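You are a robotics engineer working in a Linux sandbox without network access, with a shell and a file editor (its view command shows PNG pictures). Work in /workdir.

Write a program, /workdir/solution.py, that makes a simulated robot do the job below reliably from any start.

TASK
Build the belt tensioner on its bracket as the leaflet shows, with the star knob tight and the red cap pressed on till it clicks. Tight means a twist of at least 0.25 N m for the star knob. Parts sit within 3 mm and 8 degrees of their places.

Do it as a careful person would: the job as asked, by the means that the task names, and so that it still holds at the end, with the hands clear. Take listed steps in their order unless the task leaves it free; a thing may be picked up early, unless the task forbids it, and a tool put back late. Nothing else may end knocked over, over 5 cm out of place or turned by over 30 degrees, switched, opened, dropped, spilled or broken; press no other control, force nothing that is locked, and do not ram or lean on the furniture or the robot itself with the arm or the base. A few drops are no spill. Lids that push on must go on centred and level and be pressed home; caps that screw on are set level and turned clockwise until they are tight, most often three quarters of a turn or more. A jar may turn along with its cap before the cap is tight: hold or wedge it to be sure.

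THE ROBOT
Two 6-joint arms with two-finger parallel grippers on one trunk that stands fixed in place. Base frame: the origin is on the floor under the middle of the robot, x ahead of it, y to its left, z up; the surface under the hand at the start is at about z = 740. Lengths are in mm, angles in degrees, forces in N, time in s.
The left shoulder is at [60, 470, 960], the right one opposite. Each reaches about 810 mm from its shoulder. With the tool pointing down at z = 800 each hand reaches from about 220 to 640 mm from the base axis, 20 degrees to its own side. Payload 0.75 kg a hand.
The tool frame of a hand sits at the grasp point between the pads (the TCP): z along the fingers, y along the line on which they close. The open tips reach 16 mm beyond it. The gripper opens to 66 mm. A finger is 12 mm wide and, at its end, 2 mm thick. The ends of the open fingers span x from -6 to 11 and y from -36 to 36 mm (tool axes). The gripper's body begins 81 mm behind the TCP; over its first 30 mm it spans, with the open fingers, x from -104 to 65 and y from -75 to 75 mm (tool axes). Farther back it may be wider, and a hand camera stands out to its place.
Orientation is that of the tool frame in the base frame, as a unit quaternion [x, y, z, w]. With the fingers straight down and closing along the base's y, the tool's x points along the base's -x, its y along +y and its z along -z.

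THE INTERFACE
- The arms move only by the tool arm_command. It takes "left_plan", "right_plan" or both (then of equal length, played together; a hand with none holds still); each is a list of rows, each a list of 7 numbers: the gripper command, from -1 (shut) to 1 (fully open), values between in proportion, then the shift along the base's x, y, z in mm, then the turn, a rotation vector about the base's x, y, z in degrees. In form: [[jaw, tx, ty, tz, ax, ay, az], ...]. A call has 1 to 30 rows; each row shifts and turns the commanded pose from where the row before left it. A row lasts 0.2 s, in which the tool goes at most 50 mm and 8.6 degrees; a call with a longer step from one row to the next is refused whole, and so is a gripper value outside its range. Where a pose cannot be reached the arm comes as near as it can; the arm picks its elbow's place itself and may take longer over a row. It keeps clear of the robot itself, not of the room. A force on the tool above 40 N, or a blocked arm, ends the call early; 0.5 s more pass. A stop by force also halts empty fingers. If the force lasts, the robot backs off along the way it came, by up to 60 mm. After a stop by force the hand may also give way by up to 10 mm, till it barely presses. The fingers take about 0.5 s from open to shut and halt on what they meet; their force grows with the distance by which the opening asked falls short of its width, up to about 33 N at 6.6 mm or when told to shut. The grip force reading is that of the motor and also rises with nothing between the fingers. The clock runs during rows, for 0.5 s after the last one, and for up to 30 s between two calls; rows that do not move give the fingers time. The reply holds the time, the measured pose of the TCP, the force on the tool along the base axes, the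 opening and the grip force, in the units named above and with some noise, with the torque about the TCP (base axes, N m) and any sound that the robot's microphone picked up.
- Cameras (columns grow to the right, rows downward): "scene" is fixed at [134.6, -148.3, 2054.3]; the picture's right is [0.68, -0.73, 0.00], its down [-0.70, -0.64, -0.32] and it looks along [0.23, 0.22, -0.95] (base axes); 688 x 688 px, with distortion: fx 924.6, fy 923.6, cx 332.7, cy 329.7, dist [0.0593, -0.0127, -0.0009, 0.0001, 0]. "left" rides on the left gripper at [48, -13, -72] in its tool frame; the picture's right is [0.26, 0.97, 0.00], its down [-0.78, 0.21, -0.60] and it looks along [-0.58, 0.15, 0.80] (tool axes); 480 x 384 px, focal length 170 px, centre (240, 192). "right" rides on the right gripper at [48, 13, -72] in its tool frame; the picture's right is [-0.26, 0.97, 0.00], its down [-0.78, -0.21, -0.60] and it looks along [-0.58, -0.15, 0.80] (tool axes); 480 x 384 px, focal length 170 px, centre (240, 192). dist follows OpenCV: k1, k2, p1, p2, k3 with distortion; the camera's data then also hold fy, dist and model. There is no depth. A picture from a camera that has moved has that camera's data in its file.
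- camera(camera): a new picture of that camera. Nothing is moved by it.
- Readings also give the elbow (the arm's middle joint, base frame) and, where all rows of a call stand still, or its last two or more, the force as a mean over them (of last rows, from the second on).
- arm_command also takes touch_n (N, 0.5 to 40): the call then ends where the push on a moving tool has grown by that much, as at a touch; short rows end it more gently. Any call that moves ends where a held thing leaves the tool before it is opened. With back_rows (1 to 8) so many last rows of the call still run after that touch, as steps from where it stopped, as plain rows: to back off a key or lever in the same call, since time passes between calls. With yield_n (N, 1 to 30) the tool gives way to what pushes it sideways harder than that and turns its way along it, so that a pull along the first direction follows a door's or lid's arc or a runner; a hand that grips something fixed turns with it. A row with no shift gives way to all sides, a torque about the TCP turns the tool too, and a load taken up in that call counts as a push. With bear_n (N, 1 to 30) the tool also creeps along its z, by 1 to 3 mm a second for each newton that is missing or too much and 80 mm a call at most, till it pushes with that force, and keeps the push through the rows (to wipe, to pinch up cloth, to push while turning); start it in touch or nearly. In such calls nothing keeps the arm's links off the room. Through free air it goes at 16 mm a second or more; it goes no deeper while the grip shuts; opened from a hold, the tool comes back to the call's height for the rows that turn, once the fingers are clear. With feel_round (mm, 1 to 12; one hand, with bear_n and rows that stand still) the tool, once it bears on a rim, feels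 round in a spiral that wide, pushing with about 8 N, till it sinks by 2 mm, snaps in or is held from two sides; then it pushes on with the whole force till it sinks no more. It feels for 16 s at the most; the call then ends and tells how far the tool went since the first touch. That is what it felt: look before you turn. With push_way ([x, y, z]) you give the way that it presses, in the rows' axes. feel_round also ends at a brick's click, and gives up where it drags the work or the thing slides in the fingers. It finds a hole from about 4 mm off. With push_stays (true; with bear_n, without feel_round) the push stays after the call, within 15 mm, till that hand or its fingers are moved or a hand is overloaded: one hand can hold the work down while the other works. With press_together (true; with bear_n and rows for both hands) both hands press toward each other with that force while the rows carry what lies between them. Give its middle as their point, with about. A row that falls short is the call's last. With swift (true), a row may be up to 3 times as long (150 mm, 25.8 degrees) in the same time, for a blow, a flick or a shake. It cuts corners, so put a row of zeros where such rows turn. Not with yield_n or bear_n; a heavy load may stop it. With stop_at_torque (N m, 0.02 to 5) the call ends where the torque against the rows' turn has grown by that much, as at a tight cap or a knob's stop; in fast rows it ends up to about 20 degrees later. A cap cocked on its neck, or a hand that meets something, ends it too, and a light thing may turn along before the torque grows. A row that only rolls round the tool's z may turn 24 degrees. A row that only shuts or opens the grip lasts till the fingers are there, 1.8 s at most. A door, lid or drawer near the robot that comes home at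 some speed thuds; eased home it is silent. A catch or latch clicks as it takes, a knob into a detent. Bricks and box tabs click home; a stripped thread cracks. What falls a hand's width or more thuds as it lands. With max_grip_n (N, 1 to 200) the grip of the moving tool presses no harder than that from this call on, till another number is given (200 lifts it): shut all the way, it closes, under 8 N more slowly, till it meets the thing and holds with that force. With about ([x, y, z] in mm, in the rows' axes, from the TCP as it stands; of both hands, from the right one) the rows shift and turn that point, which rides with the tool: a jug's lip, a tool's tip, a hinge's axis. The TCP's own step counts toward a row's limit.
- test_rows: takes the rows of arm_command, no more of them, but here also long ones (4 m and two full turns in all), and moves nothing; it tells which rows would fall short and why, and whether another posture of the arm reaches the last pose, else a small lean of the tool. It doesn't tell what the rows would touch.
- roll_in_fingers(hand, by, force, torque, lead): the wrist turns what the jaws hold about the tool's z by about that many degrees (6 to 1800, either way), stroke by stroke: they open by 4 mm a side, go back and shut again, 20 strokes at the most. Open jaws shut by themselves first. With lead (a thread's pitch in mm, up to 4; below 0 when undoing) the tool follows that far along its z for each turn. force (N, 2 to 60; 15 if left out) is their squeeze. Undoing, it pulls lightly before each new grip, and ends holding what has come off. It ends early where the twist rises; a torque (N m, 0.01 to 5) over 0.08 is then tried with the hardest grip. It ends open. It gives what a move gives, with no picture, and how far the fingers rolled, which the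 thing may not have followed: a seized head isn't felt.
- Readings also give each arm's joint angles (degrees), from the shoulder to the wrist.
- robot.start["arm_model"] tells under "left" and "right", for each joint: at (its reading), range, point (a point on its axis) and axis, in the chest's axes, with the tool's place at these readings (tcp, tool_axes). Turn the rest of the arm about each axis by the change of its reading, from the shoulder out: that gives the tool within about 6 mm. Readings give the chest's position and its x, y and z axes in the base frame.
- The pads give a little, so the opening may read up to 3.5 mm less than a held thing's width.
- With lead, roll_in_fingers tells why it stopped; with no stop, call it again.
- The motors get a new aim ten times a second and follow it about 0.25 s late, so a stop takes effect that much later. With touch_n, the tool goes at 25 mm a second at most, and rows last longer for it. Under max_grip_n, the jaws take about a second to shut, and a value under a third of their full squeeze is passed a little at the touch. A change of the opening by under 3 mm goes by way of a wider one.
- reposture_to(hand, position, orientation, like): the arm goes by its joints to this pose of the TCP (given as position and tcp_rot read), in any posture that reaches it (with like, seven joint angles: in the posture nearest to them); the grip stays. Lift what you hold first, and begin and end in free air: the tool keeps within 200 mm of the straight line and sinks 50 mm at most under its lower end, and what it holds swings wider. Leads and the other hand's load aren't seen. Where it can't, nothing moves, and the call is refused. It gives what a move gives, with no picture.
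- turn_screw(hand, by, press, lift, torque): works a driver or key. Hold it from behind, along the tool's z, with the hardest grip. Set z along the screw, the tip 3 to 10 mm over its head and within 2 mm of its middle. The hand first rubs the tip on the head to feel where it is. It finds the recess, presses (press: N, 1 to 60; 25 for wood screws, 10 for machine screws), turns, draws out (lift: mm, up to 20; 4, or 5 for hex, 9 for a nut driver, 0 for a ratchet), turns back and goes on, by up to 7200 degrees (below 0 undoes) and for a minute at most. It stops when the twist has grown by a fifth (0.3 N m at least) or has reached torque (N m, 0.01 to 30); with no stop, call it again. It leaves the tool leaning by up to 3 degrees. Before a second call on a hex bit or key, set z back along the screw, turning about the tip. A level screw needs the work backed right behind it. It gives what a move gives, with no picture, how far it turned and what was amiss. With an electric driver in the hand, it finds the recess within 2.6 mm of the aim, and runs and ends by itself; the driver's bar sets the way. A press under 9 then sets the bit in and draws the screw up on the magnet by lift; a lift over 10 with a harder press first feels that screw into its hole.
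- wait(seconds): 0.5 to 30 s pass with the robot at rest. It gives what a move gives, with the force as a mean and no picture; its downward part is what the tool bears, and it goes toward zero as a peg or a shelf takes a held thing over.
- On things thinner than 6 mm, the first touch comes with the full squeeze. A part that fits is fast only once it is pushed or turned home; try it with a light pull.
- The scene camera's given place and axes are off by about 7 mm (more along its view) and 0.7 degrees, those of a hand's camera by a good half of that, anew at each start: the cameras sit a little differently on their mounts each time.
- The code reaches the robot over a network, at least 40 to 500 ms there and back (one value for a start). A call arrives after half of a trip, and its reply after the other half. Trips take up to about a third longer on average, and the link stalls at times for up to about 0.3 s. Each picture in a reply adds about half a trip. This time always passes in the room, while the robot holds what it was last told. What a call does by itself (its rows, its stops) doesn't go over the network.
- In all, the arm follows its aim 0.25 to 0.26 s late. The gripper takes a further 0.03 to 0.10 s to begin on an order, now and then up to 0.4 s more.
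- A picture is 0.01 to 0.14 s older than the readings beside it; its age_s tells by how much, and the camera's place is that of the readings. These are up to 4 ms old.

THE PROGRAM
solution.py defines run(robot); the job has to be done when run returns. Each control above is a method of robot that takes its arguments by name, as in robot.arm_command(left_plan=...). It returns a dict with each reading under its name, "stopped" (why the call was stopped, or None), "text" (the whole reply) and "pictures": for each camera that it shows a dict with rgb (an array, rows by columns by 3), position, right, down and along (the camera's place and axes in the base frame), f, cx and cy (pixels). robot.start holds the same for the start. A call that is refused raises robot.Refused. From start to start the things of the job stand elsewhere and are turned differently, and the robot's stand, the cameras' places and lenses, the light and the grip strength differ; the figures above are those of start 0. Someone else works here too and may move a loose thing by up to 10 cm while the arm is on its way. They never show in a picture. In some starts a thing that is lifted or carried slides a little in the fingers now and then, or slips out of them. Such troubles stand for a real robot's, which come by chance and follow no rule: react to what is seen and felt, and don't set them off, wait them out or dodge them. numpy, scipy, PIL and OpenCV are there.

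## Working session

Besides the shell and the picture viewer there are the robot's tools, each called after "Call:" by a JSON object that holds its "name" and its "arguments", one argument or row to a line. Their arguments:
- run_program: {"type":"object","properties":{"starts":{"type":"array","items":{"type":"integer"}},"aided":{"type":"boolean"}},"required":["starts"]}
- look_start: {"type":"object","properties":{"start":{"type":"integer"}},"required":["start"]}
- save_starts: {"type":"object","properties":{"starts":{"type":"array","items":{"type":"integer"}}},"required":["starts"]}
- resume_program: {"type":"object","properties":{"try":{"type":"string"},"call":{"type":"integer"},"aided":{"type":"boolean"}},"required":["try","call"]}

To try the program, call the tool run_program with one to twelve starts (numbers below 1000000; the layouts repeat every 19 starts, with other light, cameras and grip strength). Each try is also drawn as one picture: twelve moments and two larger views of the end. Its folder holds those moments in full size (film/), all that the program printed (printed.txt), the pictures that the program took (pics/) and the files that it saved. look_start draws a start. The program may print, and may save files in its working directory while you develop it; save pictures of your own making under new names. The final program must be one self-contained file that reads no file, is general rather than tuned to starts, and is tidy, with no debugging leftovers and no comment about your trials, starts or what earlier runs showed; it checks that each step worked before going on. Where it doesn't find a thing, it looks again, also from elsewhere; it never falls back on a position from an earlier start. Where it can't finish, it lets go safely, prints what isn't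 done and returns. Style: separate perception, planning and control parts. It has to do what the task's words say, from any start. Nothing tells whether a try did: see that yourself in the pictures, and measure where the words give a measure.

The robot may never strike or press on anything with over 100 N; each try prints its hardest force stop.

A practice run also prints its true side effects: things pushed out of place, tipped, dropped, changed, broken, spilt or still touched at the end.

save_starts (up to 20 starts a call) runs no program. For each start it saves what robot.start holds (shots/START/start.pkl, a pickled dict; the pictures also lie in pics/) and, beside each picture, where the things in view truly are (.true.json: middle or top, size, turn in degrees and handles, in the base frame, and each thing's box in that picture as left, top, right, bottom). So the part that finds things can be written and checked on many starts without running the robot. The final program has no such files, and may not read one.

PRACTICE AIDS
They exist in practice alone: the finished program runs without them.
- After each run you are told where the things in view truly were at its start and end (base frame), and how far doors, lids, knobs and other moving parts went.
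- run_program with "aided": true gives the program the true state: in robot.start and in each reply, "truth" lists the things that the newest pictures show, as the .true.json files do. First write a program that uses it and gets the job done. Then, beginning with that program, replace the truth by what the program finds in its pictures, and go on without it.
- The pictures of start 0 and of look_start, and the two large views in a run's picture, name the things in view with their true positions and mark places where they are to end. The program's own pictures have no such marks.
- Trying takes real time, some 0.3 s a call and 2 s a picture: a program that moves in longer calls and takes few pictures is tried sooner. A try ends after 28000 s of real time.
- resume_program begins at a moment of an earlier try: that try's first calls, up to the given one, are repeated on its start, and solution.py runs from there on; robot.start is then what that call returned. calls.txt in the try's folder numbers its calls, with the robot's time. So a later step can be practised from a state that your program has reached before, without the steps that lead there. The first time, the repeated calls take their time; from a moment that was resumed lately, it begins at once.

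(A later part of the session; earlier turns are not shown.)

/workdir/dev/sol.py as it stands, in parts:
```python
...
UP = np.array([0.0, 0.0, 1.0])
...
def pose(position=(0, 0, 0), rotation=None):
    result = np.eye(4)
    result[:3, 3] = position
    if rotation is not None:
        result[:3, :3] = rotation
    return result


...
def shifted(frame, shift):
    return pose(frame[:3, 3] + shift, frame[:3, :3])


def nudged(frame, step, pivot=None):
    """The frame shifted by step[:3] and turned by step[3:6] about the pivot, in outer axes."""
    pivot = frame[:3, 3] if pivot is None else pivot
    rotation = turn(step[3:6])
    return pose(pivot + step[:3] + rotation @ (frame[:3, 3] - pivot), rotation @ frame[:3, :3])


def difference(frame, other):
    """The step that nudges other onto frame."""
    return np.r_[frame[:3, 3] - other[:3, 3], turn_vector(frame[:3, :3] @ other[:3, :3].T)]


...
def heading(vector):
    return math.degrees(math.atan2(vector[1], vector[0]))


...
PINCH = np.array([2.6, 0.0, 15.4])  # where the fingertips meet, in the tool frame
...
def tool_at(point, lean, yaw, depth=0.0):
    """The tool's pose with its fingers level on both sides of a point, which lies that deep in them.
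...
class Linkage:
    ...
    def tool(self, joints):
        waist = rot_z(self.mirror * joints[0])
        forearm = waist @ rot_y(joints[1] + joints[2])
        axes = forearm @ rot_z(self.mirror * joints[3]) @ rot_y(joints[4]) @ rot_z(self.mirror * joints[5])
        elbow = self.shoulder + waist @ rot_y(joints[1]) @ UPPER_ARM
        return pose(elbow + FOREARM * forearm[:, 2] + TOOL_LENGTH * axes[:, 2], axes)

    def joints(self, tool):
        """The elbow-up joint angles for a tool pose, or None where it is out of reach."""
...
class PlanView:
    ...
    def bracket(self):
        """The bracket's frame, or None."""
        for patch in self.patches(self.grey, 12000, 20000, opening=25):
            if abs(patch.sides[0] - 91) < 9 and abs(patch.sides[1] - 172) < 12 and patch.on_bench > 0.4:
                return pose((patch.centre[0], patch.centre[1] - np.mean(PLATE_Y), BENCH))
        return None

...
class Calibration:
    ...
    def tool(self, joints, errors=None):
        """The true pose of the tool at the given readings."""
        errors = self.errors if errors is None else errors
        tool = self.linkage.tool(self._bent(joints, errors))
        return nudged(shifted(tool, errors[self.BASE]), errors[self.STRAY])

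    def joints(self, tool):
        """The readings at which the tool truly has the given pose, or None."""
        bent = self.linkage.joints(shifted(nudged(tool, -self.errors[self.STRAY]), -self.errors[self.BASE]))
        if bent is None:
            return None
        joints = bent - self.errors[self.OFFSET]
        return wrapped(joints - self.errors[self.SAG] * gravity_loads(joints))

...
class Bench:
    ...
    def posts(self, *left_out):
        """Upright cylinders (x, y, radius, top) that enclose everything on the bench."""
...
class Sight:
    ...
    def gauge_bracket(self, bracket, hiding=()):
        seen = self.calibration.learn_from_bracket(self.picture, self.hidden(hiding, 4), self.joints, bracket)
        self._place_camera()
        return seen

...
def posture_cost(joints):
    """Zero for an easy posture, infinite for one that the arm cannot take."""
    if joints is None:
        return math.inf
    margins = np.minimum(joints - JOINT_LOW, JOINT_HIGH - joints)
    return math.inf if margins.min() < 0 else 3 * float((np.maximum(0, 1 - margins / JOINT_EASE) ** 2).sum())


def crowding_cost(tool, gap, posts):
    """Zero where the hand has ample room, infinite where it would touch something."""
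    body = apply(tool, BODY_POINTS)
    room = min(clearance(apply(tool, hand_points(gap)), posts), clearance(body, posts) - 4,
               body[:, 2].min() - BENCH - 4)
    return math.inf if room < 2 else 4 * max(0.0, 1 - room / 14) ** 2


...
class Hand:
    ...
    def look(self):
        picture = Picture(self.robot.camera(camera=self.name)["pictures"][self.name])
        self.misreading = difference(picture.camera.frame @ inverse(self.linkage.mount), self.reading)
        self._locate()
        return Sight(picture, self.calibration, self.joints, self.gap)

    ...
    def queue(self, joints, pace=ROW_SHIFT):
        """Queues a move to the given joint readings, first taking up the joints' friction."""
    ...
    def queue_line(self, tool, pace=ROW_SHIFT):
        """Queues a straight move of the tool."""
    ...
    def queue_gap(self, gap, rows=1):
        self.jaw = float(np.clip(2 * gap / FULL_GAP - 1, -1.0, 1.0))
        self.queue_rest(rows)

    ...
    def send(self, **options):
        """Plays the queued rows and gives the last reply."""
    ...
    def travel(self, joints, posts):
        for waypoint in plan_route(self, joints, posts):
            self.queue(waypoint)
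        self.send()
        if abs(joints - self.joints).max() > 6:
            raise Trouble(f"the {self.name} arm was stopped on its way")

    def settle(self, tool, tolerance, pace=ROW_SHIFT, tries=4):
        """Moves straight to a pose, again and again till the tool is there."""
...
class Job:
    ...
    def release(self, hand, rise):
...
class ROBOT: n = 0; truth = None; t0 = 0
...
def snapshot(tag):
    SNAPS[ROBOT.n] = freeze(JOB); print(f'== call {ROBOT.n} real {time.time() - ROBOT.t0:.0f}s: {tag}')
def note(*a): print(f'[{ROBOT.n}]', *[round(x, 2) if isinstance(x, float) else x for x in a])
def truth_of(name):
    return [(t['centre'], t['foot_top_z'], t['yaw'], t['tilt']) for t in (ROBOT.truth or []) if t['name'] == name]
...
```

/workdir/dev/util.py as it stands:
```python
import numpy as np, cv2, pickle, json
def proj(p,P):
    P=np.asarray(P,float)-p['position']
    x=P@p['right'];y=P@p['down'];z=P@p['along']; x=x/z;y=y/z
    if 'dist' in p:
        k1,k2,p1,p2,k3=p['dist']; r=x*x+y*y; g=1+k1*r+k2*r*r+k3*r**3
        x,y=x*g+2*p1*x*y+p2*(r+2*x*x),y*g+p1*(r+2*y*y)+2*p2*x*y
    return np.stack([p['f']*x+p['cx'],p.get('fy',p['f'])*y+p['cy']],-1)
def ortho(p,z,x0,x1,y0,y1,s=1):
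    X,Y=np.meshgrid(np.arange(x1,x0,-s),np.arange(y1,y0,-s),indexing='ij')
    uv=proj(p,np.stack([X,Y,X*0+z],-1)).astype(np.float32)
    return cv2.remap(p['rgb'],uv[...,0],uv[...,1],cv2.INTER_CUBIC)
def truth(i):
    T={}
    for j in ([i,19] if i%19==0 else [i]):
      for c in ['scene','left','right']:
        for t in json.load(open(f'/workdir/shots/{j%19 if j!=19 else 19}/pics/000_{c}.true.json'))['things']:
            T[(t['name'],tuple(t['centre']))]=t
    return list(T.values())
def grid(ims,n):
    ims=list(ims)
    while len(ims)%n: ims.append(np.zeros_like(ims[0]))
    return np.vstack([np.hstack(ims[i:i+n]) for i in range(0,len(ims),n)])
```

```bash
cd /workdir && cat src/60_planning* src/70_control*
```

```text
# =====================================================================================
# Planning
# =====================================================================================

JOINT_LOW = np.array([-75.0, -60.0, 24.0, -100.0, 13.0, -171.0])
JOINT_HIGH = np.array([100.0, 67.0, 160.0, 100.0, 120.0, 171.0])
JOINT_EASE = np.array([5.0, 5.0, 22.0, 25.0, 14.0, 10.0])  # closer than this to a limit costs
PARK = np.array([-10.0, -10.0, 100.0, 0.0, 90.0])
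RAISE = np.array([0.0, -1.0, 0.3, 0.0, 0.7, 0.0])  # lifts the hand by about 8 mm
LEANS = (0, 8, 15, 21, 27, 32, 36, -10, -20, -30, -38, -44)
BEST_LEAN = 24.0  # the camera looks straight down on the fingertips
LOOK_HEIGHT = 50.0


def clearance(points, posts):
    """The least distance of any of the points from the posts."""
    if not len(posts):
        return math.inf
    aside = np.linalg.norm(points[:, None, :2] - posts[:, :2], axis=2) - posts[:, 2]
    return float(np.maximum(aside, points[:, None, 2] - posts[:, 3]).min())


def posture_cost(joints):
    """Zero for an easy posture, infinite for one that the arm cannot take."""
    if joints is None:
        return math.inf
    margins = np.minimum(joints - JOINT_LOW, JOINT_HIGH - joints)
    return math.inf if margins.min() < 0 else 3 * float((np.maximum(0, 1 - margins / JOINT_EASE) ** 2).sum())


def crowding_cost(tool, gap, posts):
    """Zero where the hand has ample room, infinite where it would touch something."""
    body = apply(tool, BODY_POINTS)
    room = min(clearance(apply(tool, hand_points(gap)), posts), clearance(body, posts) - 4,
               body[:, 2].min() - BENCH - 4)
    return math.inf if room < 2 else 4 * max(0.0, 1 - room / 14) ** 2


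def opening_for(kind):
    return min(FULL_GAP, kind.grip_width + 18.0)


@dataclass
class Grip:
    """A way to hold a part: yaw is the tool's turn in the part's frame."""
    hand: "Hand"
    kind: Kind
    lean: float
    yaw: float

    def tool(self, frame):
        point = np.array([ARM_GRIP_AT if self.kind is ARM else 0.0, 0.0, self.kind.grip_height])
        return frame @ tool_at(point, self.lean, self.yaw, self.kind.grip_depth)

    def rate(self, frame, posts, rise):
        """The cost of holding the part at that frame and of coming down to it, and the joints."""
        tool = self.tool(frame)
        joints = self.hand.calibration.joints(tool)
        cost = posture_cost(joints)
        if cost < math.inf:
            above = self.hand.calibration.joints(shifted(tool, rise * UP))
            cost += 0.3 * posture_cost(above)
            if cost < math.inf and abs(above - joints).max() < 60:
                return cost + crowding_cost(tool, opening_for(self.kind), posts), joints
        return math.inf, joints


@dataclass
class Transfer:
    grip: Grip
    goal: np.ndarray
    cost: float


def grip_yaws(kind):
    return {ARM: range(0, 360, 180), KNOB: range(0, 360, 60)}.get(kind, range(0, 360, 12))


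def best_transfer(hands, part, goal, pick_posts, goal_posts, rise):
    """The cheapest way to carry a part to its goal in one grip, or None."""
    best, yaws = None, grip_yaws(part.kind)
    for hand, lean in itertools.product(hands, LEANS):
        toll = (abs(lean - BEST_LEAN) / 30) ** 1.5 + (0.0 if hand.at_work else 0.3)
        if best and toll > best.cost:
            continue
        grips = [Grip(hand, part.kind, lean, yaw) for yaw in yaws]
        picks = [(*grip.rate(part.frame, pick_posts, LOOK_HEIGHT), grip) for grip in grips]
        picks = [pick for pick in picks if pick[0] < math.inf]
        if not picks:
            continue
        if part.kind is not ARM:
            grips = [Grip(hand, part.kind, lean, yaw) for yaw in grip_yaws(BUSH)]
        places = [(*grip.rate(goal, goal_posts, rise), grip) for grip in grips]
        for (first, start, grip), (second, end, placed) in itertools.product(picks, places):
            if second < math.inf and (part.kind is not ARM or placed is grip):
                cost = toll + first + 1.5 * second + abs(end - start).max() / 250
                if not best or cost < best.cost:
                    best = Transfer(grip, goal @ pose(rotation=rot_z(placed.yaw - grip.yaw)), cost)
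    return best


def free_spots(part, posts):
    """Frames on bare bench where the part could be put down, the roomiest and handiest first."""
    spots = []
    for x, y in itertools.product(np.arange(290.0, 520.0, 25.0), np.arange(-300.0, 301.0, 25.0)):
        for yaw in range(0, 360, 30) if part.kind is ARM else (0,):
            frame = pose((x, y, BENCH), rot_z(yaw)) @ pose((-ARM_GRIP_AT if part.kind is ARM else 0, 0, 0))
            feet = np.array([apply(frame, (cx, cy, 0.0)) for cx, cy, _, _ in part.cylinders()])
            room = clearance(feet, posts) - part.kind.radius
            if room > 22:
                spots.append((room, frame))
    return spots


def plan_transfer(hands, bench, part, goal, rise):
    """The next carry that brings a part nearer its goal: straight there, or to a spot on the bench."""
    pick_posts = bench.posts(part)
    goal_posts = pick_posts[(np.linalg.norm(pick_posts[:, :2] - goal[:2, 3], axis=1) > 4)
                            & (pick_posts[:, 3] > goal[2, 3] + 12)]
    best = best_transfer(hands, part, goal, pick_posts, goal_posts, rise)
    if best and best.cost < 3.0:
        return best
    spots = free_spots(part, pick_posts)
    nearest = [min(hands, key=lambda hand: hand.distance(place)) for place in (part.middle, goal[:3, 3])]

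    def awkwardness(spot):
        middle = Part(part.kind, spot[1]).middle
        return sum(((hand.distance(middle) - 540) / 70) ** 2 for hand in nearest) - min(spot[0], 50) / 10

    for _, spot in sorted(spots, key=awkwardness)[:90 if part.kind is ARM else 6]:
        onward = best_transfer(hands, Part(part.kind, spot), goal, pick_posts, goal_posts, rise)
        if not onward or (best and onward.cost + 1.5 > best.cost):
            continue
        first = best_transfer(hands, part, spot, pick_posts, pick_posts, LOOK_HEIGHT)
        if first and (not best or 0.6 * first.cost + onward.cost + 1.5 < best.cost):
            best = replace(first, cost=0.6 * first.cost + onward.cost + 1.5)
    return best


def plan_route(hand, goal, posts):
    """Joint waypoints that take the hand, and what it holds, over everything to the goal."""
    points = hand_points(FULL_GAP)
    if hand.held:
        points = np.vstack([points] + Part(hand.held.kind, hand.hold).hulls())

    def room(joints):
        placed = apply(hand.calibration.tool(joints), points)
        return min(clearance(placed, posts), placed[:, 2].min() - BENCH)

    far = abs(goal - hand.joints).max() > 8
    wanted = 45.0 if far else min(20.0, room(hand.joints) - 1, room(goal) - 1)
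    count = int(abs(goal - hand.joints).max() / 4) + 3
    for first, last in sorted(itertools.product((0, 4, 8, 13, 19), repeat=2), key=sum):
        route = [hand.joints + first * RAISE, goal + last * RAISE, goal]
        if all(room(joints) >= wanted for joints in np.linspace(route[0], route[1], count)):
            break
    return route


def plan_view(hand, point, posts, lean=BEST_LEAN, aside=None):
    """Joints for an easy posture with the fingertips at a point, or None."""
    outward = heading(point - hand.linkage.shoulder)
    options = []
    for tilt, turned in itertools.product(LEANS, range(-180, 180, 15)):
        tool = tool_at(point, tilt, outward + turned)
        joints = hand.calibration.joints(tool)
        cost = posture_cost(joints)
        if cost < math.inf:
            detour = abs(joints - hand.joints).max() / 200 if aside is None else abs(wrapped(turned - aside)) / 30
            options.append((cost + detour + abs(tilt - lean) / 15 + crowding_cost(tool, FULL_GAP, posts), joints))
    cost, joints = min(options, key=lambda option: option[0], default=(math.inf, None))
    return joints if cost < math.inf else None
# =====================================================================================
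# Control
# =====================================================================================

DROOP = np.array([0.0, 1.4, 0.7, 0.0, 0.3, 0.0])  # how far joints hang behind their command
STICTION = np.array([0.08, 0.85, 0.3, 0.12, 0.2, 0.12])  # and how far friction holds them back
TAKE_UP = np.array([0.12, 0.15, 0.45, 0.4, 0.5, 0.4])  # the turn over which friction builds up
ROW_SHIFT, ROW_TURN, MOST_ROWS = 46.0, 8.2, 30


class Trouble(Exception):
    """A step did not work."""


class Hand:
    """One arm with its gripper and camera. Moves are queued as rows and then sent."""

    def __init__(self, robot, name):
        self.robot, self.name = robot, name
        shoulder = np.add(robot.start["arm_model"][name]["point"][1], robot.start["chest position"])
        self.linkage = Linkage(shoulder.round())
        self.calibration = Calibration(self.linkage, Camera.of(robot.start["pictures"][name]))
        self.calibrated = self.pressing = False
        self.at_work = True
        self.held = self.hold = None  # the part in the fingers, and its frame in the tool's
        self.jaw, self.rows = 1.0, []
        self.misreading, self.drag, self.bias = np.zeros(6), np.zeros(6), np.zeros(6)
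        self._read(robot.start)
        self._assume_command()

    @property
    def tool(self):
        return self.calibration.tool(self.joints)

    def distance(self, point):
        return length((point - self.linkage.shoulder)[:2])

    def _read(self, reply):
        self.reading = pose(reply[f"{self.name}_position"],
                            Rotation.from_quat(reply[f"{self.name}_tcp_rot"]).as_matrix())
        self.gap = reply[f"{self.name}_finger_gap"]
        self.joints = np.delete(reply[f"{self.name}_joint angles"], 2)
        self._locate()

    def _locate(self):
        joints = self.linkage.joints(nudged(self.reading, self.misreading))
        if joints is not None and abs(joints - self.joints).max() < 10:
            self.joints = joints
        if not self.pressing:
            self.aim = self.joints
        if self.held:
            self.held.frame = self.tool @ self.hold

    def _lead(self, joints):
        return joints - DROOP * gravity_loads(joints) + STICTION * self.drag

    def _assume_command(self):
        self.aim, self.drag = self.joints, np.zeros(6)
        self.command = self._lead(self.joints) + self.bias

    def look(self):
        picture = Picture(self.robot.camera(camera=self.name)["pictures"][self.name])
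        self.misreading = difference(picture.camera.frame @ inverse(self.linkage.mount), self.reading)
        self._locate()
        return Sight(picture, self.calibration, self.joints, self.gap)

    def _queue_command(self, command, pace):
        for count in itertools.count(1):
            tools = [self.linkage.tool(joints) for joints in np.linspace(self.command, command, count + 1)]
            steps = np.array([difference(after, before) for before, after in zip(tools, tools[1:])])
            if (np.linalg.norm(steps.reshape(-1, 2, 3), axis=2) < (pace, ROW_TURN)).all():
                break
        if abs(steps).max() > 0.001:
            self.rows += [[self.jaw, *step] for step in steps.tolist()]
            self.command = command

    def queue(self, joints, pace=ROW_SHIFT):
        """Queues a move to the given joint readings, first taking up the joints' friction."""
        if not self.rows and not self.pressing:
            self.bias = self.command - self._lead(self.joints)
        self.drag = np.clip(self.drag + (joints - self.aim) / TAKE_UP, -1.0, 1.0)
        self._queue_command(self._lead(self.aim) + self.bias, ROW_SHIFT)
        self._queue_command(self._lead(joints) + self.bias, pace)
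        self.aim = joints

    def queue_line(self, tool, pace=ROW_SHIFT):
        """Queues a straight move of the tool."""
        start = self.calibration.tool(self.aim)
        way = difference(tool, start)
        count = int(max(length(way[:3]) / 25, length(way[3:]) / 8)) + 1
        route = [self.calibration.joints(nudged(start, way * step / count)) for step in range(1, count + 1)]
        if any(joints is None or abs(joints[5]) > 174.5 or abs(joints - self.aim).max() > 120 for joints in route):
            raise Trouble("the hand cannot go straight there")
        for joints in route:
            self.queue(joints, pace)

    def queue_gap(self, gap, rows=1):
        self.jaw = float(np.clip(2 * gap / FULL_GAP - 1, -1.0, 1.0))
        self.queue_rest(rows)

    def queue_rest(self, rows):
        self.rows += [[self.jaw] + [0.0] * 6 for _ in range(rows)]

    def send(self, **options):
        """Plays the queued rows and gives the last reply."""
        if not self.rows:
            self.queue_rest(1)
        rows, self.rows = self.rows, []
        for first in range(0, len(rows), MOST_ROWS):
            reply = self.robot.arm_command(**{f"{self.name}_plan": rows[first:first + MOST_ROWS]}, **options)
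            self._read(reply)
            if reply["stopped"] or any("out of reach" in key for key in reply):
                self._assume_command()
                break
        return reply

    def travel(self, joints, posts):
        for waypoint in plan_route(self, joints, posts):
            self.queue(waypoint)
        self.send()
        if abs(joints - self.joints).max() > 6:
            raise Trouble(f"the {self.name} arm was stopped on its way")

    def settle(self, tool, tolerance, pace=ROW_SHIFT, tries=4):
        """Moves straight to a pose, again and again till the tool is there."""
        for _ in range(tries):
            self.queue_line(tool, pace)
            self.send()
            if length(tool[:3, 3] - self.tool[:3, 3]) < tolerance:
                return True
        return False

    def trim(self, tool, point):
        """A small move that brings a point of the tool over its place, by the least sticky joints."""
        here = self.tool
        at = pose(point)
        jacobian = np.array([difference(self.calibration.tool(self.joints + step) @ at, here @ at) / 0.01
                             for step in 0.01 * np.eye(6)]).T
        weights = 1 / np.array([0.05, 0.05, 2.0, 1.0, 1.0, 1.0]) ** 2
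        reluctance = np.diag(1 / np.array([1.0, 0.03, 1.0, 0.05, 0.05, 0.05]) ** 2)
        change = np.linalg.solve(jacobian.T * weights @ jacobian + reluctance,
                                 jacobian.T * weights @ difference(tool @ at, here @ at))
        self.queue(self.joints + change, 2.0)
        self.send()
```

```bash
cd /workdir && cat src/80_job* dev/hook.py dev/build.py dev/p.sh
```

```text
# =====================================================================================
# The job
# =====================================================================================

AXLE_TOP = COLLAR_TOP + ARM.height


@dataclass(frozen=True)
class Step:
    """A part goes down a post; the heights are those of its foot over the bench."""
    kind: Kind
    on_axle: bool
    seat: float
    let_go: float

    @property
    def entry(self):
        return AXLE_TOP if self.on_axle else STUD_TOP


STEPS = (Step(BUSH, False, 10.0, 10.0), Step(ARM, False, 15.5, 15.5), Step(WASHER, False, 29.7, 29.7),
         Step(KNOB, False, 37.7, 39.0), Step(SPACER, True, 29.0, 29.0), Step(BEARING, True, 39.0, 39.0),
         Step(IDLER, True, 39.0, 39.0), Step(BEARING, True, 59.0, 68.0), Step(CAP, True, 69.0, 69.0))


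class Job:
    def __init__(self, robot):
        self.robot = robot
        self.hands = [Hand(robot, name) for name in ("left", "right")]
        self.bench = Bench()

    def park(self, hand):
        if hand.at_work:
            hand.queue_gap(FULL_GAP, 0)
            hand.travel(np.r_[PARK, hand.joints[5]], self.bench.posts())
            hand.at_work = False

    def engage(self, hand):
        for other in self.hands:
            if other is not hand:
                self.park(other)
        hand.at_work = True
        if not hand.calibrated:
            self.calibrate(hand)

    def survey(self):
        for hand in self.hands:
            self.park(hand)
        view = PlanView(Picture(self.robot.camera(camera="scene")["pictures"]["scene"]))
        if self.bench.bracket is None:
            self.bench.bracket = view.bracket()
        self.bench.loose = view.parts(self.bench.bracket)
        note('bracket', self.bench.bracket[:3, 3], [(p.kind.name, p.middle[:2]) for p in self.bench.loose])

    def calibrate(self, hand):
        bracket, posts = self.bench.bracket, self.bench.posts()
        middle = apply(bracket, (0.0, np.mean(PLATE_Y), 0.0))
        inward = np.r_[(hand.linkage.shoulder - middle)[:2], 0.0] / hand.distance(middle)
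        beyond = max(0.0, hand.distance(middle) - 660.0)
        seen = 0
        for back, height, lean, aside, gap in ((30.0, 100.0, -15.0, 180.0, 34.0), (20.0, 80.0, 27.0, 60.0, FULL_GAP),
                                               (60.0, 150.0, 20.0, 20.0, 48.0), (0.0, 70.0, 27.0, 20.0, FULL_GAP)):
            joints = plan_view(hand, middle + (beyond + back) * inward + height * UP, posts, lean, aside)
            if joints is None:
                continue
            hand.queue_gap(gap, 0)
            hand.travel(joints, posts)
            sight = hand.look()
            fingers = sight.gauge_fingers()
            seen += sight.gauge_bracket(bracket, self.bench.mounted) and fingers
            note('calibrate', hand.name, fingers, seen, joints, hand.joints - joints, FITS[-1]['matched'], FITS[-1]['shown'])
        note(hand.calibration.errors)
        if seen < 2:
            raise Trouble(f"the {hand.name} hand does not see the bracket")
        hand.calibrated = True

    def locate(self, hand, part, span):
        yaws = {KNOB: (-15.0, 0.0, 15.0, 30.0), ARM: (-5.0, 0.0, 5.0)}.get(part.kind, (0.0,))
        spread = (15.0, 15.0, 1.0, 0.2, 0.2, 20.0 if part.kind.symmetry else 0.01)
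        frame = hand.look().measure(part, spread, span, yaws)
        note('locate', part.kind.name, FITS[-1]['matched'], FITS[-1]['shown'], None if frame is None else (frame[:3, 3], difference(frame, part.frame)), truth_of(part.kind.name))
        if frame is None:
            self.bench.loose.remove(part)
            raise Trouble(f"the {part.kind.name} is not where it was seen")
        part.frame = pose(frame[:3, 3], rot_z(heading(frame[:3, 0])))

    def check_hold(self, hand, sight):
        frame = sight.measure(hand.held, (3.0, 3.0, 1.5, 2.0, 2.0, 3.0 if hand.held.kind.symmetry else 0.01), 12)
        note('hold', FITS[-1]['matched'], FITS[-1]['shown'], None if frame is None else difference(frame, hand.held.frame), FITS[-1]['sd'])
        if frame is None:
            raise Trouble(f"the {hand.held.kind.name} is not in the fingers")
        hand.hold, hand.held.frame = inverse(sight.tool) @ frame, frame

    def pick(self, part, grip):
        hand, posts = grip.hand, self.bench.posts()
        hand.queue_gap(FULL_GAP, 0)
        above = (ARM_THICKNESS if part.kind is ARM else part.kind.height) - part.kind.grip_height + part.kind.grip_depth + 12
        hand.travel(hand.calibration.joints(shifted(grip.tool(part.frame), above * UP)), posts)
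        self.locate(hand, part, 12)
        hand.queue_gap(opening_for(part.kind), 0)
        tool = grip.tool(part.frame)
        hand.queue_line(shifted(tool, (above - 5) * UP))
        hand.settle(tool, 1.6, pace=10)
        note('at grip', difference(hand.tool, tool))
        hand.queue_gap(0.0, 2)
        hand.send()
        note('closed', hand.gap, ROBOT.last[hand.name + '_gripper_force'], difference(hand.tool, tool))
        if abs(hand.gap - part.kind.grip_width + 1.5) > 5:
            raise Trouble(f"the fingers missed the {part.kind.name}")
        hand.held, hand.hold = part, inverse(hand.tool) @ part.frame
        self.bench.loose.remove(part)
        hand.queue_line(shifted(tool, 35 * UP), 15)
        hand.send()
        self.check_hold(hand, hand.look())

    def tool_for(self, hand, goal, height):
        return shifted(goal, (BENCH + height - goal[2, 3]) * UP) @ inverse(hand.hold)

    def release(self, hand, rise):
        part = hand.held
        hand.held = None
        hand.queue(hand.joints)
        hand.queue_gap(opening_for(part.kind), 2)
        hand.queue_line(shifted(hand.tool, rise * UP), 15)
        hand.queue_gap(FULL_GAP)
        hand.send()
        hand.pressing = False
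        hand.aim = hand.joints

    def put_down(self, hand, spot):
        part = hand.held
        hand.travel(hand.calibration.joints(self.tool_for(hand, spot, 20.0)), self.bench.posts())
        hand.settle(self.tool_for(hand, spot, 6.0), 3.0)
        hand.queue_line(self.tool_for(hand, spot, -4.0), 4)
        hand.pressing = True
        hand.send()
        note('put down', part.position)
        self.release(hand, 40.0)
        part.frame = pose(np.r_[part.position[:2], BENCH], rot_z(heading(part.frame[:3, 0])))
        self.bench.loose.insert(0, part)

    def place_of(self, step):
        if step.on_axle:
            arm = next(part for part in self.bench.mounted if part.kind is ARM)
            x, y, _ = apply(arm.frame, (AXLE_AT, 0.0, ARM.height))
        else:
            x, y, _ = self.bench.bracket[:3, 3]
        return pose((x, y, BENCH + step.seat), rot_z(ARM_YAW))

    def take_aim(self, hand, step):
        sight = hand.look()
        seen = sight.gauge_bracket(self.bench.bracket, self.bench.mounted + [hand.held])
        note('bracket', seen, FITS[-1]['matched'], FITS[-1]['shown'], difference(sight.tool @ hand.hold, hand.held.frame))
        hand.held.frame = sight.tool @ hand.hold
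        self.check_hold(hand, sight)
        if step.on_axle:
            arm = next(part for part in self.bench.mounted if part.kind is ARM)
            frame = sight.measure(arm, (1.0, 1.0, 0.3, 0.2, 0.2, 1.0), hiding=self.bench.mounted[2:] + [hand.held])
            note('arm', FITS[-1]['matched'], FITS[-1]['shown'], None if frame is None else difference(frame, arm.frame))
            if frame is not None:
                arm.frame = frame

    def lower(self, hand, goal, entry, floor):
        part = hand.held
        level = shifted(hand.tool, np.r_[goal[:2, 3], 0.0] - part.position)
        steer, stalls = 0.4 * (part.position[:2] - goal[:2, 3]), 0
        for _ in range(30):
            before, off = part.position[2], length(goal[:2, 3] - part.position[:2])
            if before < floor + (4.0 if stalls else 1.5) or stalls > 5:
                break
            stride = 14.0 if before < entry - 5 and not stalls else 3.0 if before > entry + 1.5 and off > 1.0 else 8.0
            centre = np.r_[steer, max(before - stride, floor - 4.5) - 0.5 * stalls]
            hand.queue_line(shifted(level, centre), 3)
            hand.pressing = True
            if stalls:
                for angle in range(0, 360, 60):
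                    hand.queue_line(shifted(level, centre + rot_z(angle)[:, 0] * (0.4 + 0.4 * stalls)))
                hand.queue_line(shifted(level, centre))
            hand.send()
            steer = np.clip(steer + 0.5 * (goal[:2, 3] - part.position[:2]), -4.0, 4.0)
            stalls = stalls + 1 if before - part.position[2] < 1.0 and stride > 3 else 0
            note('down', centre[2] - goal[2, 3], difference(part.frame, goal), ROBOT.last[hand.name + '_force'])

    def seat(self, hand, step, goal):
        part = hand.held
        hand.travel(hand.calibration.joints(self.tool_for(hand, goal, step.entry + 20)), self.bench.posts())
        self.take_aim(hand, step)
        goal = pose(self.place_of(step)[:3, 3], goal[:3, :3])
        hand.settle(self.tool_for(hand, goal, step.entry + 7), 5.0, pace=6)
        self.take_aim(hand, step)
        goal = pose(self.place_of(step)[:3, 3], goal[:3, :3])
        note('off', difference(part.frame, goal))
        snapshot('aligned')
        self.lower(hand, goal, BENCH + step.entry, BENCH + step.let_go)
        if part.kind in (KNOB, CAP):
            self.take_aim(hand, step)
            note(truth_of(part.kind.name))
            raise Trouble('stop')
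        snapshot('down')
        self.finish(hand, step, goal)

    def finish(self, hand, step, goal):
        part = hand.held
        if part.position[2] > BENCH + step.let_go + 5:
            raise Trouble("stuck")
        self.release(hand, step.entry - step.let_go + 20)
        part.frame = goal
        self.bench.mounted.append(part)
        inward = np.r_[(hand.linkage.shoulder - part.middle)[:2], 0.0] / hand.distance(part.middle)
        hand.travel(plan_view(hand, np.r_[part.middle[:2], BENCH + 115] + 100 * inward, self.bench.posts(), 20.0), self.bench.posts())
        sight = hand.look()
        sight.gauge_bracket(self.bench.bracket, self.bench.mounted)
        frame = sight.measure(part, (0.5, 0.5, 5, 5 if part.kind is ARM else 1, 1, 3 if part.kind.symmetry else 0.01), 8)
        note('seated', FITS[-1]['matched'], FITS[-1]['shown'], None if frame is None else difference(frame, goal), truth_of(part.kind.name))
        if frame is not None and part.kind is ARM:
            part.frame = frame

    def fetch(self, step):
        """Gets the step's part into a hand that can mount it; gives the hand and the part's goal."""
        for _ in range(5):
            if not any(part.kind is step.kind for part in self.bench.loose):
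                self.survey()
            part = next(part for part in self.bench.loose if part.kind is step.kind)
            rise = step.entry + 18 - step.seat
            transfer = plan_transfer(self.hands, self.bench, part, self.place_of(step), rise)
            hand = transfer.grip.hand
            note('plan', step.kind.name, hand.name, transfer.grip.lean, transfer.grip.yaw, transfer.goal[:3, 3], transfer.cost)
            self.engage(hand)
            transfer = plan_transfer(self.hands, self.bench, part, self.place_of(step), rise)
            hand = transfer.grip.hand
            self.engage(hand)
            hand.travel(hand.calibration.joints(shifted(transfer.grip.tool(part.frame), LOOK_HEIGHT * UP)), self.bench.posts())
            try:
                self.locate(hand, part, 40)
            except Trouble:
                continue
            transfer = plan_transfer(self.hands, self.bench, part, self.place_of(step), rise)
            note('plan', step.kind.name, hand.name, transfer.grip.lean, transfer.grip.yaw, transfer.goal[:3, 3], transfer.cost)
            if transfer.grip.hand is not hand:
                continue
            self.pick(part, transfer.grip)
            if transfer.goal[2, 3] > BENCH + 1:
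                return hand, transfer.goal
            self.put_down(hand, transfer.goal)

    def run(self):
        if self.bench.bracket is None:
            self.survey()
        for step in STEPS[len(self.bench.mounted):]:
            snapshot(step.kind.name)
            hand, goal = self.fetch(step)
            self.seat(hand, step, goal)
            if step.kind is KNOB:
                break
# ---- development hook
import pickle, io, base64, time, traceback, zlib
np.set_printoptions(linewidth=200, suppress=True, precision=2)
LOG = []; FITS = []
class ROBOT: n = 0; truth = None; t0 = 0
class Proxy:
    def __init__(s, r): s.r = r; s.start = r.start; s.Refused = r.Refused; s.n = globals().get('FIRST_CALL', 0); s.t0 = time.time(); s.truth = None; s.last = r.start
    def __getattr__(s, name):
        def call(**k):
            o = getattr(s.r, name)(**k); s.n += 1
            H = {h.name: dict(command=h.command.copy(), aim=h.aim.copy(), drag=h.drag.copy(), pressing=h.pressing, errors=h.calibration.errors.copy()) for h in JOB.hands} if 'JOB' in globals() else {}
            LOG.append((s.n, name, k, o, H))
            if 'truth' in o: s.truth = o['truth']
            if 'left_position' in o: s.last = o
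            ex = {a: b for a, b in o.items() if not a.startswith(('left_', 'right_', 'chest', 'text', 'truth', 'pict', 'time_s', 'taken')) and 'allow' not in a and b is not None}
            if ex: print('  !', s.n, name, ex)
            return o
        return call
class _P(pickle.Pickler):
    def persistent_id(s, o):
        if isinstance(o, Proxy): return ('robot', '')
        if isinstance(o, Kind): return ('kind', o.name)
        if isinstance(o, type) and o.__module__ == Kind.__module__ and globals().get(o.__name__) is o: return ('class', o.__name__)
class _U(pickle.Unpickler):
    def persistent_load(s, p):
        return ROBOT if p[0] == 'robot' else globals()[p[1]] if p[0] == 'class' else [k for k in EDGES_OF if k.name == p[1]][0]
def freeze(o):
    f = io.BytesIO(); _P(f).dump(o); return f.getvalue()
def thaw(b): return _U(io.BytesIO(b)).load()
SNAPS = {}
def snapshot(tag):
    SNAPS[ROBOT.n] = freeze(JOB); print(f'== call {ROBOT.n} real {time.time() - ROBOT.t0:.0f}s: {tag}')
def note(*a): print(f'[{ROBOT.n}]', *[round(x, 2) if isinstance(x, float) else x for x in a])
def truth_of(name):
    return [(t['centre'], t['foot_top_z'], t['yaw'], t['tilt']) for t in (ROBOT.truth or []) if t['name'] == name]
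_refine = EdgeFit.refine
def _logged(s, *a, **k):
    _refine(s, *a, **k); tr = s._trace(s.unknowns, s.hidden); off, ok = tr.search(2) if len(tr.points) else (np.zeros(0), np.zeros(0, bool)); c = s.view(s.unknowns)
    FITS.append(dict(n=ROBOT.n, model=s.model.__name__, pixels=tr.pixels, off=off, ok=ok, matched=s.matched, shown=s.shown, hidden=np.packbits(s.hidden), view=c.frame, focal=c.focal, centre=c.centre, camera=s.picture.camera.frame, sd=np.sqrt(np.diag(s.covariance))))
    return s
EdgeFit.refine = _logged
def run(robot):
    global ROBOT, JOB
    ROBOT = Proxy(robot); LOG.append((ROBOT.n, 'start', {}, robot.start, {}))
    try:
        JOB = thaw(zlib.decompress(base64.b64decode(STATE))) if 'STATE' in globals() else Job(ROBOT)
        globals().get('experiment', Job.run)(JOB)
    except Exception:
        traceback.print_exc(file=__import__('sys').stdout)
    finally:
        snapshot('end'); pickle.dump(dict(log=LOG, fits=FITS, snaps=SNAPS), open('log.pkl', 'wb'))
    if globals().get('QUIET', True): print(' ' * 3000)
"""build.py [--final] [--resume RUN CALL] [extra files]"""
import glob,sys,re,pickle,base64,zlib
def source(): return '\n\n'.join(open(f).read() for f in sorted(glob.glob('/workdir/src/*.py')))
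if __name__=='__main__':
    s=source(); a=sys.argv[1:]; hook=open('/workdir/dev/hook.py').read()
    open('/workdir/dev/sol.py','w').write(s+'\n\n'+hook)
    if a[:1]==['--final']:
        s=''.join(l for l in s.splitlines(True) if not re.match(r'\s*(note|snapshot)\(',l))
    else:
        s+='\n\n'+hook
        if a[:1]==['--resume']:
            run=glob.glob(f'/workdir/runs/{int(a[1]):03d}_*')[0]; n=int(a[2]); a=a[3:]
            s+=f'\nFIRST_CALL = {n}\nSTATE = {base64.b64encode(zlib.compress(pickle.load(open(run+"/log.pkl","rb"))["snaps"][n]))!r}\n'
        for extra in a: s+='\n\n'+open(extra).read()
    compile(s,'solution.py','exec'); open('/workdir/solution.py','w').write(s)
#!/bin/bash
# p.sh RUN : print log compactly
cat /workdir/runs/$(printf %03d $1)_*/printed.txt | sed 's/array//g; s/np.float64//g; s/  */ /g; s/\[ /[/g; s/ \]/]/g' | cut -c1-${2:-170} | grep -v '^ *$' | grep -v '^ [~^]'
```

View /workdir/start0/pics/000_scene.png

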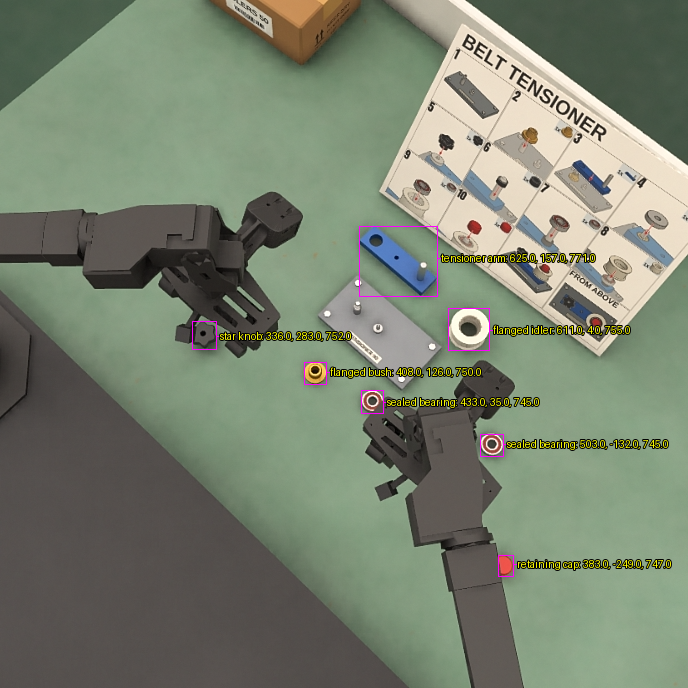

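```bash
cd /workdir && dev/p.sh 13 | tail -50; ls runs runs/013*; cat dev/show.py dev/ed.py dev/x2.py
```

```text
[119] seated 65 72 [-0.23 0.62 1.57 -1.69 -0.95 -0.] [([521.0, 95.0, 774.0], [770.0, 778.0], 150.0, 0)]
== call 119 real 6s: star knob
[119] plan star knob left 27 180 [521.88 93.12 777.7] 0.21
[121] locate star knob 90 90 (([471.02, 395.11, 741.4]), ([-1.63, 3.5 , 1.4 , 0. , 0.04, -4.95])) [([469.0, 398.0, 752.0], [740.0, 763.0], -66.0, 0)]
[121] plan star knob left 27 0 [521.88 93.12 777.7] 0.21
[124] locate star knob 90 90 (([470.96, 395.26, 741.9]), ([-0.06, 0.15, 0.5 , -0.01, -0.02, 0.12])) [([469.0, 398.0, 752.0], [740.0, 763.0], -66.0, 0)]
[125] at grip [0.86 0.07 0.44 -0.01 0.14 -0.33]
[126] closed 35.5 33.6 [3.07 0.04 0.65 0.02 -0.4 -0.01]
[128] hold 66 73 [3.11 -0.09 -0.42 0.18 -0.59 -0.52] [0.1 0.08 0.57 0.93 0.96 0.32]
[130] bracket True 125 125 [0.03 0.2 0.07 0.05 -0. 0.01]
[130] hold 65 73 [0.22 -0.17 -0.18 -0.37 -0.77 0.] [0.05 0.11 0.58 1. 0.93 0.33]
[132] bracket True 132 132 [0.08 -0.12 -0.11 -0.01 -0. -0.]
[132] hold 68 73 [-0.06 -0.07 -0.1 -0.26 0.14 -0.13] [0.05 0.12 0.53 1.04 0.89 0.32]
[132] off [1.3 0.66 12.89 -0.76 0.17 -0.14]
== call 132 real 31s: aligned
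[133] down 9.89 [2.79 -0.42 12. -1.15 -0.06 -0.] [-1.7, 0.9, 3.2]
[134] down 9.0 [2.25 1.83 9.53 -0.81 -0.17 0.06] [4.0, -4.2, -0.9]
[135] down 6.53 [0.06 -0.15 6.48 -0.57 -0.41 -0.48] [-1.9, 3.1, 1.2]
[136] down -1.52 [0.47 -0.21 6.22 -0.49 -0.63 -0.35] [-7.2, 6.0, 11.7]
[137] down -2.28 [0.47 -0.3 6.22 -0.57 -0.65 -0.02] [-2.0, -0.6, 7.7]
[138] down -2.78 [0.53 -0.35 6.25 -0.51 -0.77 0.23] [-3.9, 3.2, 5.0]
[139] down -3.25 [0.48 -0.3 6.22 -0.62 -0.66 0.21] [1.5, -3.3, 5.0]
[140] down -3.78 [0.57 -0.26 6.11 -0.7 -0.65 0.07] [1.1, -2.8, 5.9]
[141] down -4.39 [0.67 -0.36 6.02 -0.73 -0.65 0.18] [1.5, -3.4, 4.0]
[142] bracket True 133 133 [-0.17 0.19 0.24 0.01 0.01 -0.01]
[142] hold 67 71 [-0.26 0.04 -0.38 0.17 0.4 -1.24] [0.05 0.11 0.52 1.01 0.87 0.33]
[142] [([520.0, 95.0, 795.0], [783.0, 806.0], -115.0, 0)]
Traceback (most recent call last):
 File "solution.py", line 1434, in run
 globals().get('experiment', Job.run)(JOB)
 File "solution.py", line 1447, in experiment
 job.finish(hand,step,job.place_of(step)); job.run()
 File "solution.py", line 1383, in run
 self.seat(hand, step, goal)
 File "solution.py", line 1329, in seat
 raise Trouble('stop')
<run_path>.Trouble: stop
== call 142 real 55s: end
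runs:
002_start5
003_start0
004_start0
004_start9
005_start1
006_start1
007_start2
007_start9
008_start9
009_start1
010_start10
011_start10
012_start10
013_start10

runs/013_start10:
calls.txt
film
film.png
log.pkl
pics
printed.txt
solution.py
"""show.py RUN [calls...] [z=3] [half=70] [n=4] [raw=1]: pictures with fit overlays"""
import sys,glob; sys.path.insert(0,'/workdir/dev')
from util import *
opt=dict(z=3,half=75,n=4,raw=0,cx=240,cy=170); items=[]; run=None
for a in sys.argv[1:]:
    if '=' in a: k,v=a.split('='); opt[k]=int(v)
    elif run is None or a[0]=='r': run=int(a.lstrip('r'))
    else: items.append((run,int(a)))
Ls={}; ims=[]; z=opt['z']; h=opt['half']
for run,n in items:
    if run not in Ls: Ls[run]=pickle.load(open(glob.glob(f'runs/{run:03d}_*')[0]+'/log.pkl','rb'))
    L=Ls[run]; o=[l for l in L['log'] if l[0]==n][0][3]; rgb=list(o['pictures'].values())[0]['rgb']
    im=cv2.resize(rgb[:,:,::-1],None,fx=z,fy=z,interpolation=cv2.INTER_CUBIC); txt=f'{run}:{n}'
    for f in L['fits']:
        if f['n']!=n: continue
        txt+=f" {f['model'][:3]} {f['matched']}/{f['shown']}"
        if opt['raw']: continue
        for p,o,k in zip(f['pixels'],f['off'],f['ok']): cv2.circle(im,tuple(int(v) for v in np.round((p+.5)*z-.5)),1,(255,0,255) if k and abs(o)<.8 else (0,0,255) if k else (0,255,255),-1)
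    if h: im=im[max(0,opt['cy']-h)*z:(opt['cy']+h)*z,max(0,opt['cx']-h)*z:(opt['cx']+h)*z].copy()
    cv2.putText(im,txt,(3,14),0,.5,(0,0,0),3);cv2.putText(im,txt,(3,14),0,.5,(0,255,255)); ims.append(im)
cv2.imwrite('view/a.png',grid(ims,min(opt['n'],len(ims))))
def sub(f,*pairs):
    import glob
    f=glob.glob('/workdir/src/%s*'%f)[0] if f[0].isdigit() else f
    s=open(f).read()
    for a,b in zip(pairs[::2],pairs[1::2]):
        assert a in s,a
        s=s.replace(a,b)
    open(f,'w').write(s)
def between(f,a,b,new):
    import glob
    f=glob.glob('/workdir/src/%s*'%f)[0] if f[0].isdigit() else f
    s=open(f).read(); i=s.index(a); j=s.index(b,i) if b else len(s)
    open(f,'w').write(s[:i]+new+s[j:])
def experiment(job):
    hand=job.hands[0]; step=STEPS[2]
    job.finish(hand,step,job.place_of(step)); job.run()
```

```bash
cd /workdir && cat > dev/x3.py <<'EOF'
def experiment(job):
    hand=job.hands[0]; part=hand.held
    axis=job.bench.bracket[:3,3].copy()
    def about(tool,a): return nudged(tool,np.r_[0,0,0,0,0,a],axis)
    base=hand.tool
    for a in range(-180,181,20):
        j=hand.calibration.joints(about(base,a)); print(a, j, posture_cost(j))
    def show(tag):
        L=ROBOT.last
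        note(tag, 'tool', difference(hand.tool,base), 'gap',hand.gap,'F',L['left_force'],'M',L['left_moment'])
    def tr():
        hand.look(); note(truth_of('star knob'))
    aim=hand.calibration.tool(hand.aim)
    note('aim-tool',difference(aim,base))
    for k in range(1,5):
        hand.queue_line(shifted(about(base,-20*k),-6*UP)); hand.send(); show(-20*k)
        if k%2==0: tr()
    snapshot('turned')
EOF
python3 dev/build.py --resume 13 142 dev/x3.py
```

```text
(no output)
```

Call:
{"name": "resume_program", "arguments": {
  "try": "013_start10",
  "call": 142,
  "aided": true
}}

```text
start 10: the program ran to its end; ended at 267 s after 3 calls; force stops 0; side effects: tn knob is still touched; picture: runs/014_start10/film.png
truly, at the start (base frame, mm): flanged bush middle [637.0, 107.0, 750.0], turned 45.0 degrees; tensioner arm middle [576.0, 263.0, 771.0], turned -52.0 degrees; clamp washer middle [376.0, 118.0, 744.0], turned 156.0 degrees; axle spacer middle [444.0, -13.0, 745.0], turned -83.0 degrees; sealed bearing middle [349.0, -54.0, 745.0], turned -8.0 degrees; flanged idler middle [597.0, -97.0, 755.0], turned 65.0 degrees; sealed bearing middle [446.0, -105.0, 745.0], turned -38.0 degrees; star knob middle [469.0, 398.0, 752.0], turned -66.0 degrees; retaining cap middle [433.0, 41.0, 747.0], turned 54.0 degrees
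truly, at the end (base frame, mm): tensioner arm middle [520.0, 51.0, 787.0], turned -90.0 degrees; clamp washer middle [521.0, 95.0, 774.0], turned 150.0 degrees; axle spacer middle [444.0, -13.0, 745.0], turned -83.0 degrees; sealed bearing middle [349.0, -54.0, 745.0], turned -8.0 degrees; flanged idler middle [597.0, -97.0, 755.0], turned 65.0 degrees; sealed bearing middle [446.0, -105.0, 745.0], turned -38.0 degrees; star knob middle [520.0, 95.0, 794.0], turned -155.0 degrees; retaining cap middle [433.0, 41.0, 747.0], turned 54.0 degrees; leaflet middle [828.0, -81.0, 873.0], turned -96.0 degrees
```

```bash
cd /workdir && dev/p.sh 14
```

```text
-180 None inf
-160 None inf
-140 None inf
-120 [29.5 57.8 47.66 28.82 73.09 83.12] 0.0
-100 [30.52 49.69 63.72 29.44 56.71 98.23] 0.0
-80 [32.79 44.46 74. 26.06 43.07 118.57] 0.0
-60 [36.12 41.6 79.59 14.53 33.56 147.94] 0.0
-40 [39.97 41.12 80.54 -5.12 31.66 -174.16] inf
-20 [43.59 43.01 76.85 -20.76 38.47 -140.45] 0.0
0 [46.35 47.26 68.52 -26.98 50.73 -116.88] 0.0
20 [47.88 54.04 55.13 -27.6 65.96 -99.96] 0.0
40 [48.17 65.37 32.56 -25.96 85.03 -87.3] 2.484792350747761
60 None inf
80 None inf
100 None inf
120 None inf
140 None inf
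160 None inf
180 None inf
[142] aim-tool [-3.4 0.91 -10.42 -0.05 0.9 -0.31]
[143] -20 tool [0.28 2.23 -0.4 0.18 -0.3 -18.86] gap 35.4 F [-3.9, 0.9, 6.1] M [0.09, 0.19, 0.09]
[144] -40 tool [1.23 4.52 -0.53 0.25 -0.31 -40.03] gap 35.4 F [-3.7, 1.6, 4.7] M [0.22, 0.11, 0.02]
[145] [([520.0, 95.0, 794.0], [783.0, 806.0], -155.0, 0)]
Traceback (most recent call last):
 File "solution.py", line 1434, in run
 globals().get('experiment', Job.run)(JOB)
 File "solution.py", line 1460, in experiment
 hand.queue_line(shifted(about(base,-20*k),-6*UP)); hand.send(); show(-20*k)
 File "solution.py", line 1078, in queue_line
 raise Trouble("the hand cannot go straight there")
<run_path>.Trouble: the hand cannot go straight there
== call 145 real 5s: end
```

```bash
cd /workdir && cat > dev/x3.py <<'EOF'
def experiment(job):
    hand=job.hands[0]; part=hand.held
    axis=job.bench.bracket[:3,3].copy()
    def tr():
        hand.look(); note(truth_of('star knob'))
    job.release(hand,40); tr()
    job.bench.mounted.append(part)
    inward=heading(hand.linkage.shoulder-axis)
    z=783+17
    def T(a,dz=0): return tool_at(np.r_[axis[:2],z+dz],-20,inward+a,5)
    for a in range(-90,91,30):
        j=hand.calibration.joints(T(a)); print(a,j,posture_cost(j),crowding_cost(T(a),50,job.bench.posts(part)))
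    hand.travel(hand.calibration.joints(T(60,30)),job.bench.posts())
    s=hand.look(); note(s.gauge_bracket(job.bench.bracket,job.bench.mounted),FITS[-1]['matched'],FITS[-1]['shown'])
    hand.queue_gap(48,0)
    hand.settle(T(60),1.5,pace=8)
    snapshot('at knob')
    def show(tag,a):
        L=ROBOT.last
        note(tag, 'tool', difference(hand.tool@pose(PINCH-5*UP),T(a)@pose(PINCH-5*UP)), 'gap',hand.gap,'F',L['left_force'],'M',L['left_moment'],L['time_s'])
    for k in range(4):
        hand.queue_gap(0,2); hand.send(); show('shut',60)
        for a in np.linspace(60,-60,17)[1:]: hand.queue(hand.calibration.joints(T(a)))
        print(len(hand.rows))
        r=hand.send(stop_at_torque=0.4); show('turned',-60)
        tr()
        hand.queue_gap(48,2)
        for a in np.linspace(-60,60,17)[1:]: hand.queue(hand.calibration.joints(T(a)))
        hand.send(); show('back',60)
        snapshot('stroke')
EOF
python3 dev/build.py --resume 13 142 dev/x3.py
```

```text
(no output)
```

Call:
{"name": "resume_program", "arguments": {
  "try": "013_start10",
  "call": 142,
  "aided": true
}}

```text
start 10: the program ran to its end; ended at 331 s after 24 calls; force stops 0; side effects: none; picture: runs/015_start10/film.png
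truly, at the start (base frame, mm): flanged bush middle [637.0, 107.0, 750.0], turned 45.0 degrees; tensioner arm middle [576.0, 263.0, 771.0], turned -52.0 degrees; clamp washer middle [376.0, 118.0, 744.0], turned 156.0 degrees; axle spacer middle [444.0, -13.0, 745.0], turned -83.0 degrees; sealed bearing middle [349.0, -54.0, 745.0], turned -8.0 degrees; flanged idler middle [597.0, -97.0, 755.0], turned 65.0 degrees; sealed bearing middle [446.0, -105.0, 745.0], turned -38.0 degrees; star knob middle [469.0, 398.0, 752.0], turned -66.0 degrees; retaining cap middle [433.0, 41.0, 747.0], turned 54.0 degrees
truly, at the end (base frame, mm): tensioner arm middle [520.0, 51.0, 787.0], turned -90.0 degrees; clamp washer middle [521.0, 95.0, 774.0], turned 150.0 degrees; axle spacer middle [444.0, -13.0, 745.0], turned -83.0 degrees; sealed bearing middle [349.0, -54.0, 745.0], turned -8.0 degrees; flanged idler middle [597.0, -97.0, 755.0], turned 65.0 degrees; sealed bearing middle [446.0, -105.0, 745.0], turned -38.0 degrees; star knob middle [520.0, 95.0, 793.0], turned 127.0 degrees; retaining cap middle [433.0, 41.0, 747.0], turned 54.0 degrees; leaflet middle [828.0, -81.0, 873.0], turned -96.0 degrees
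```

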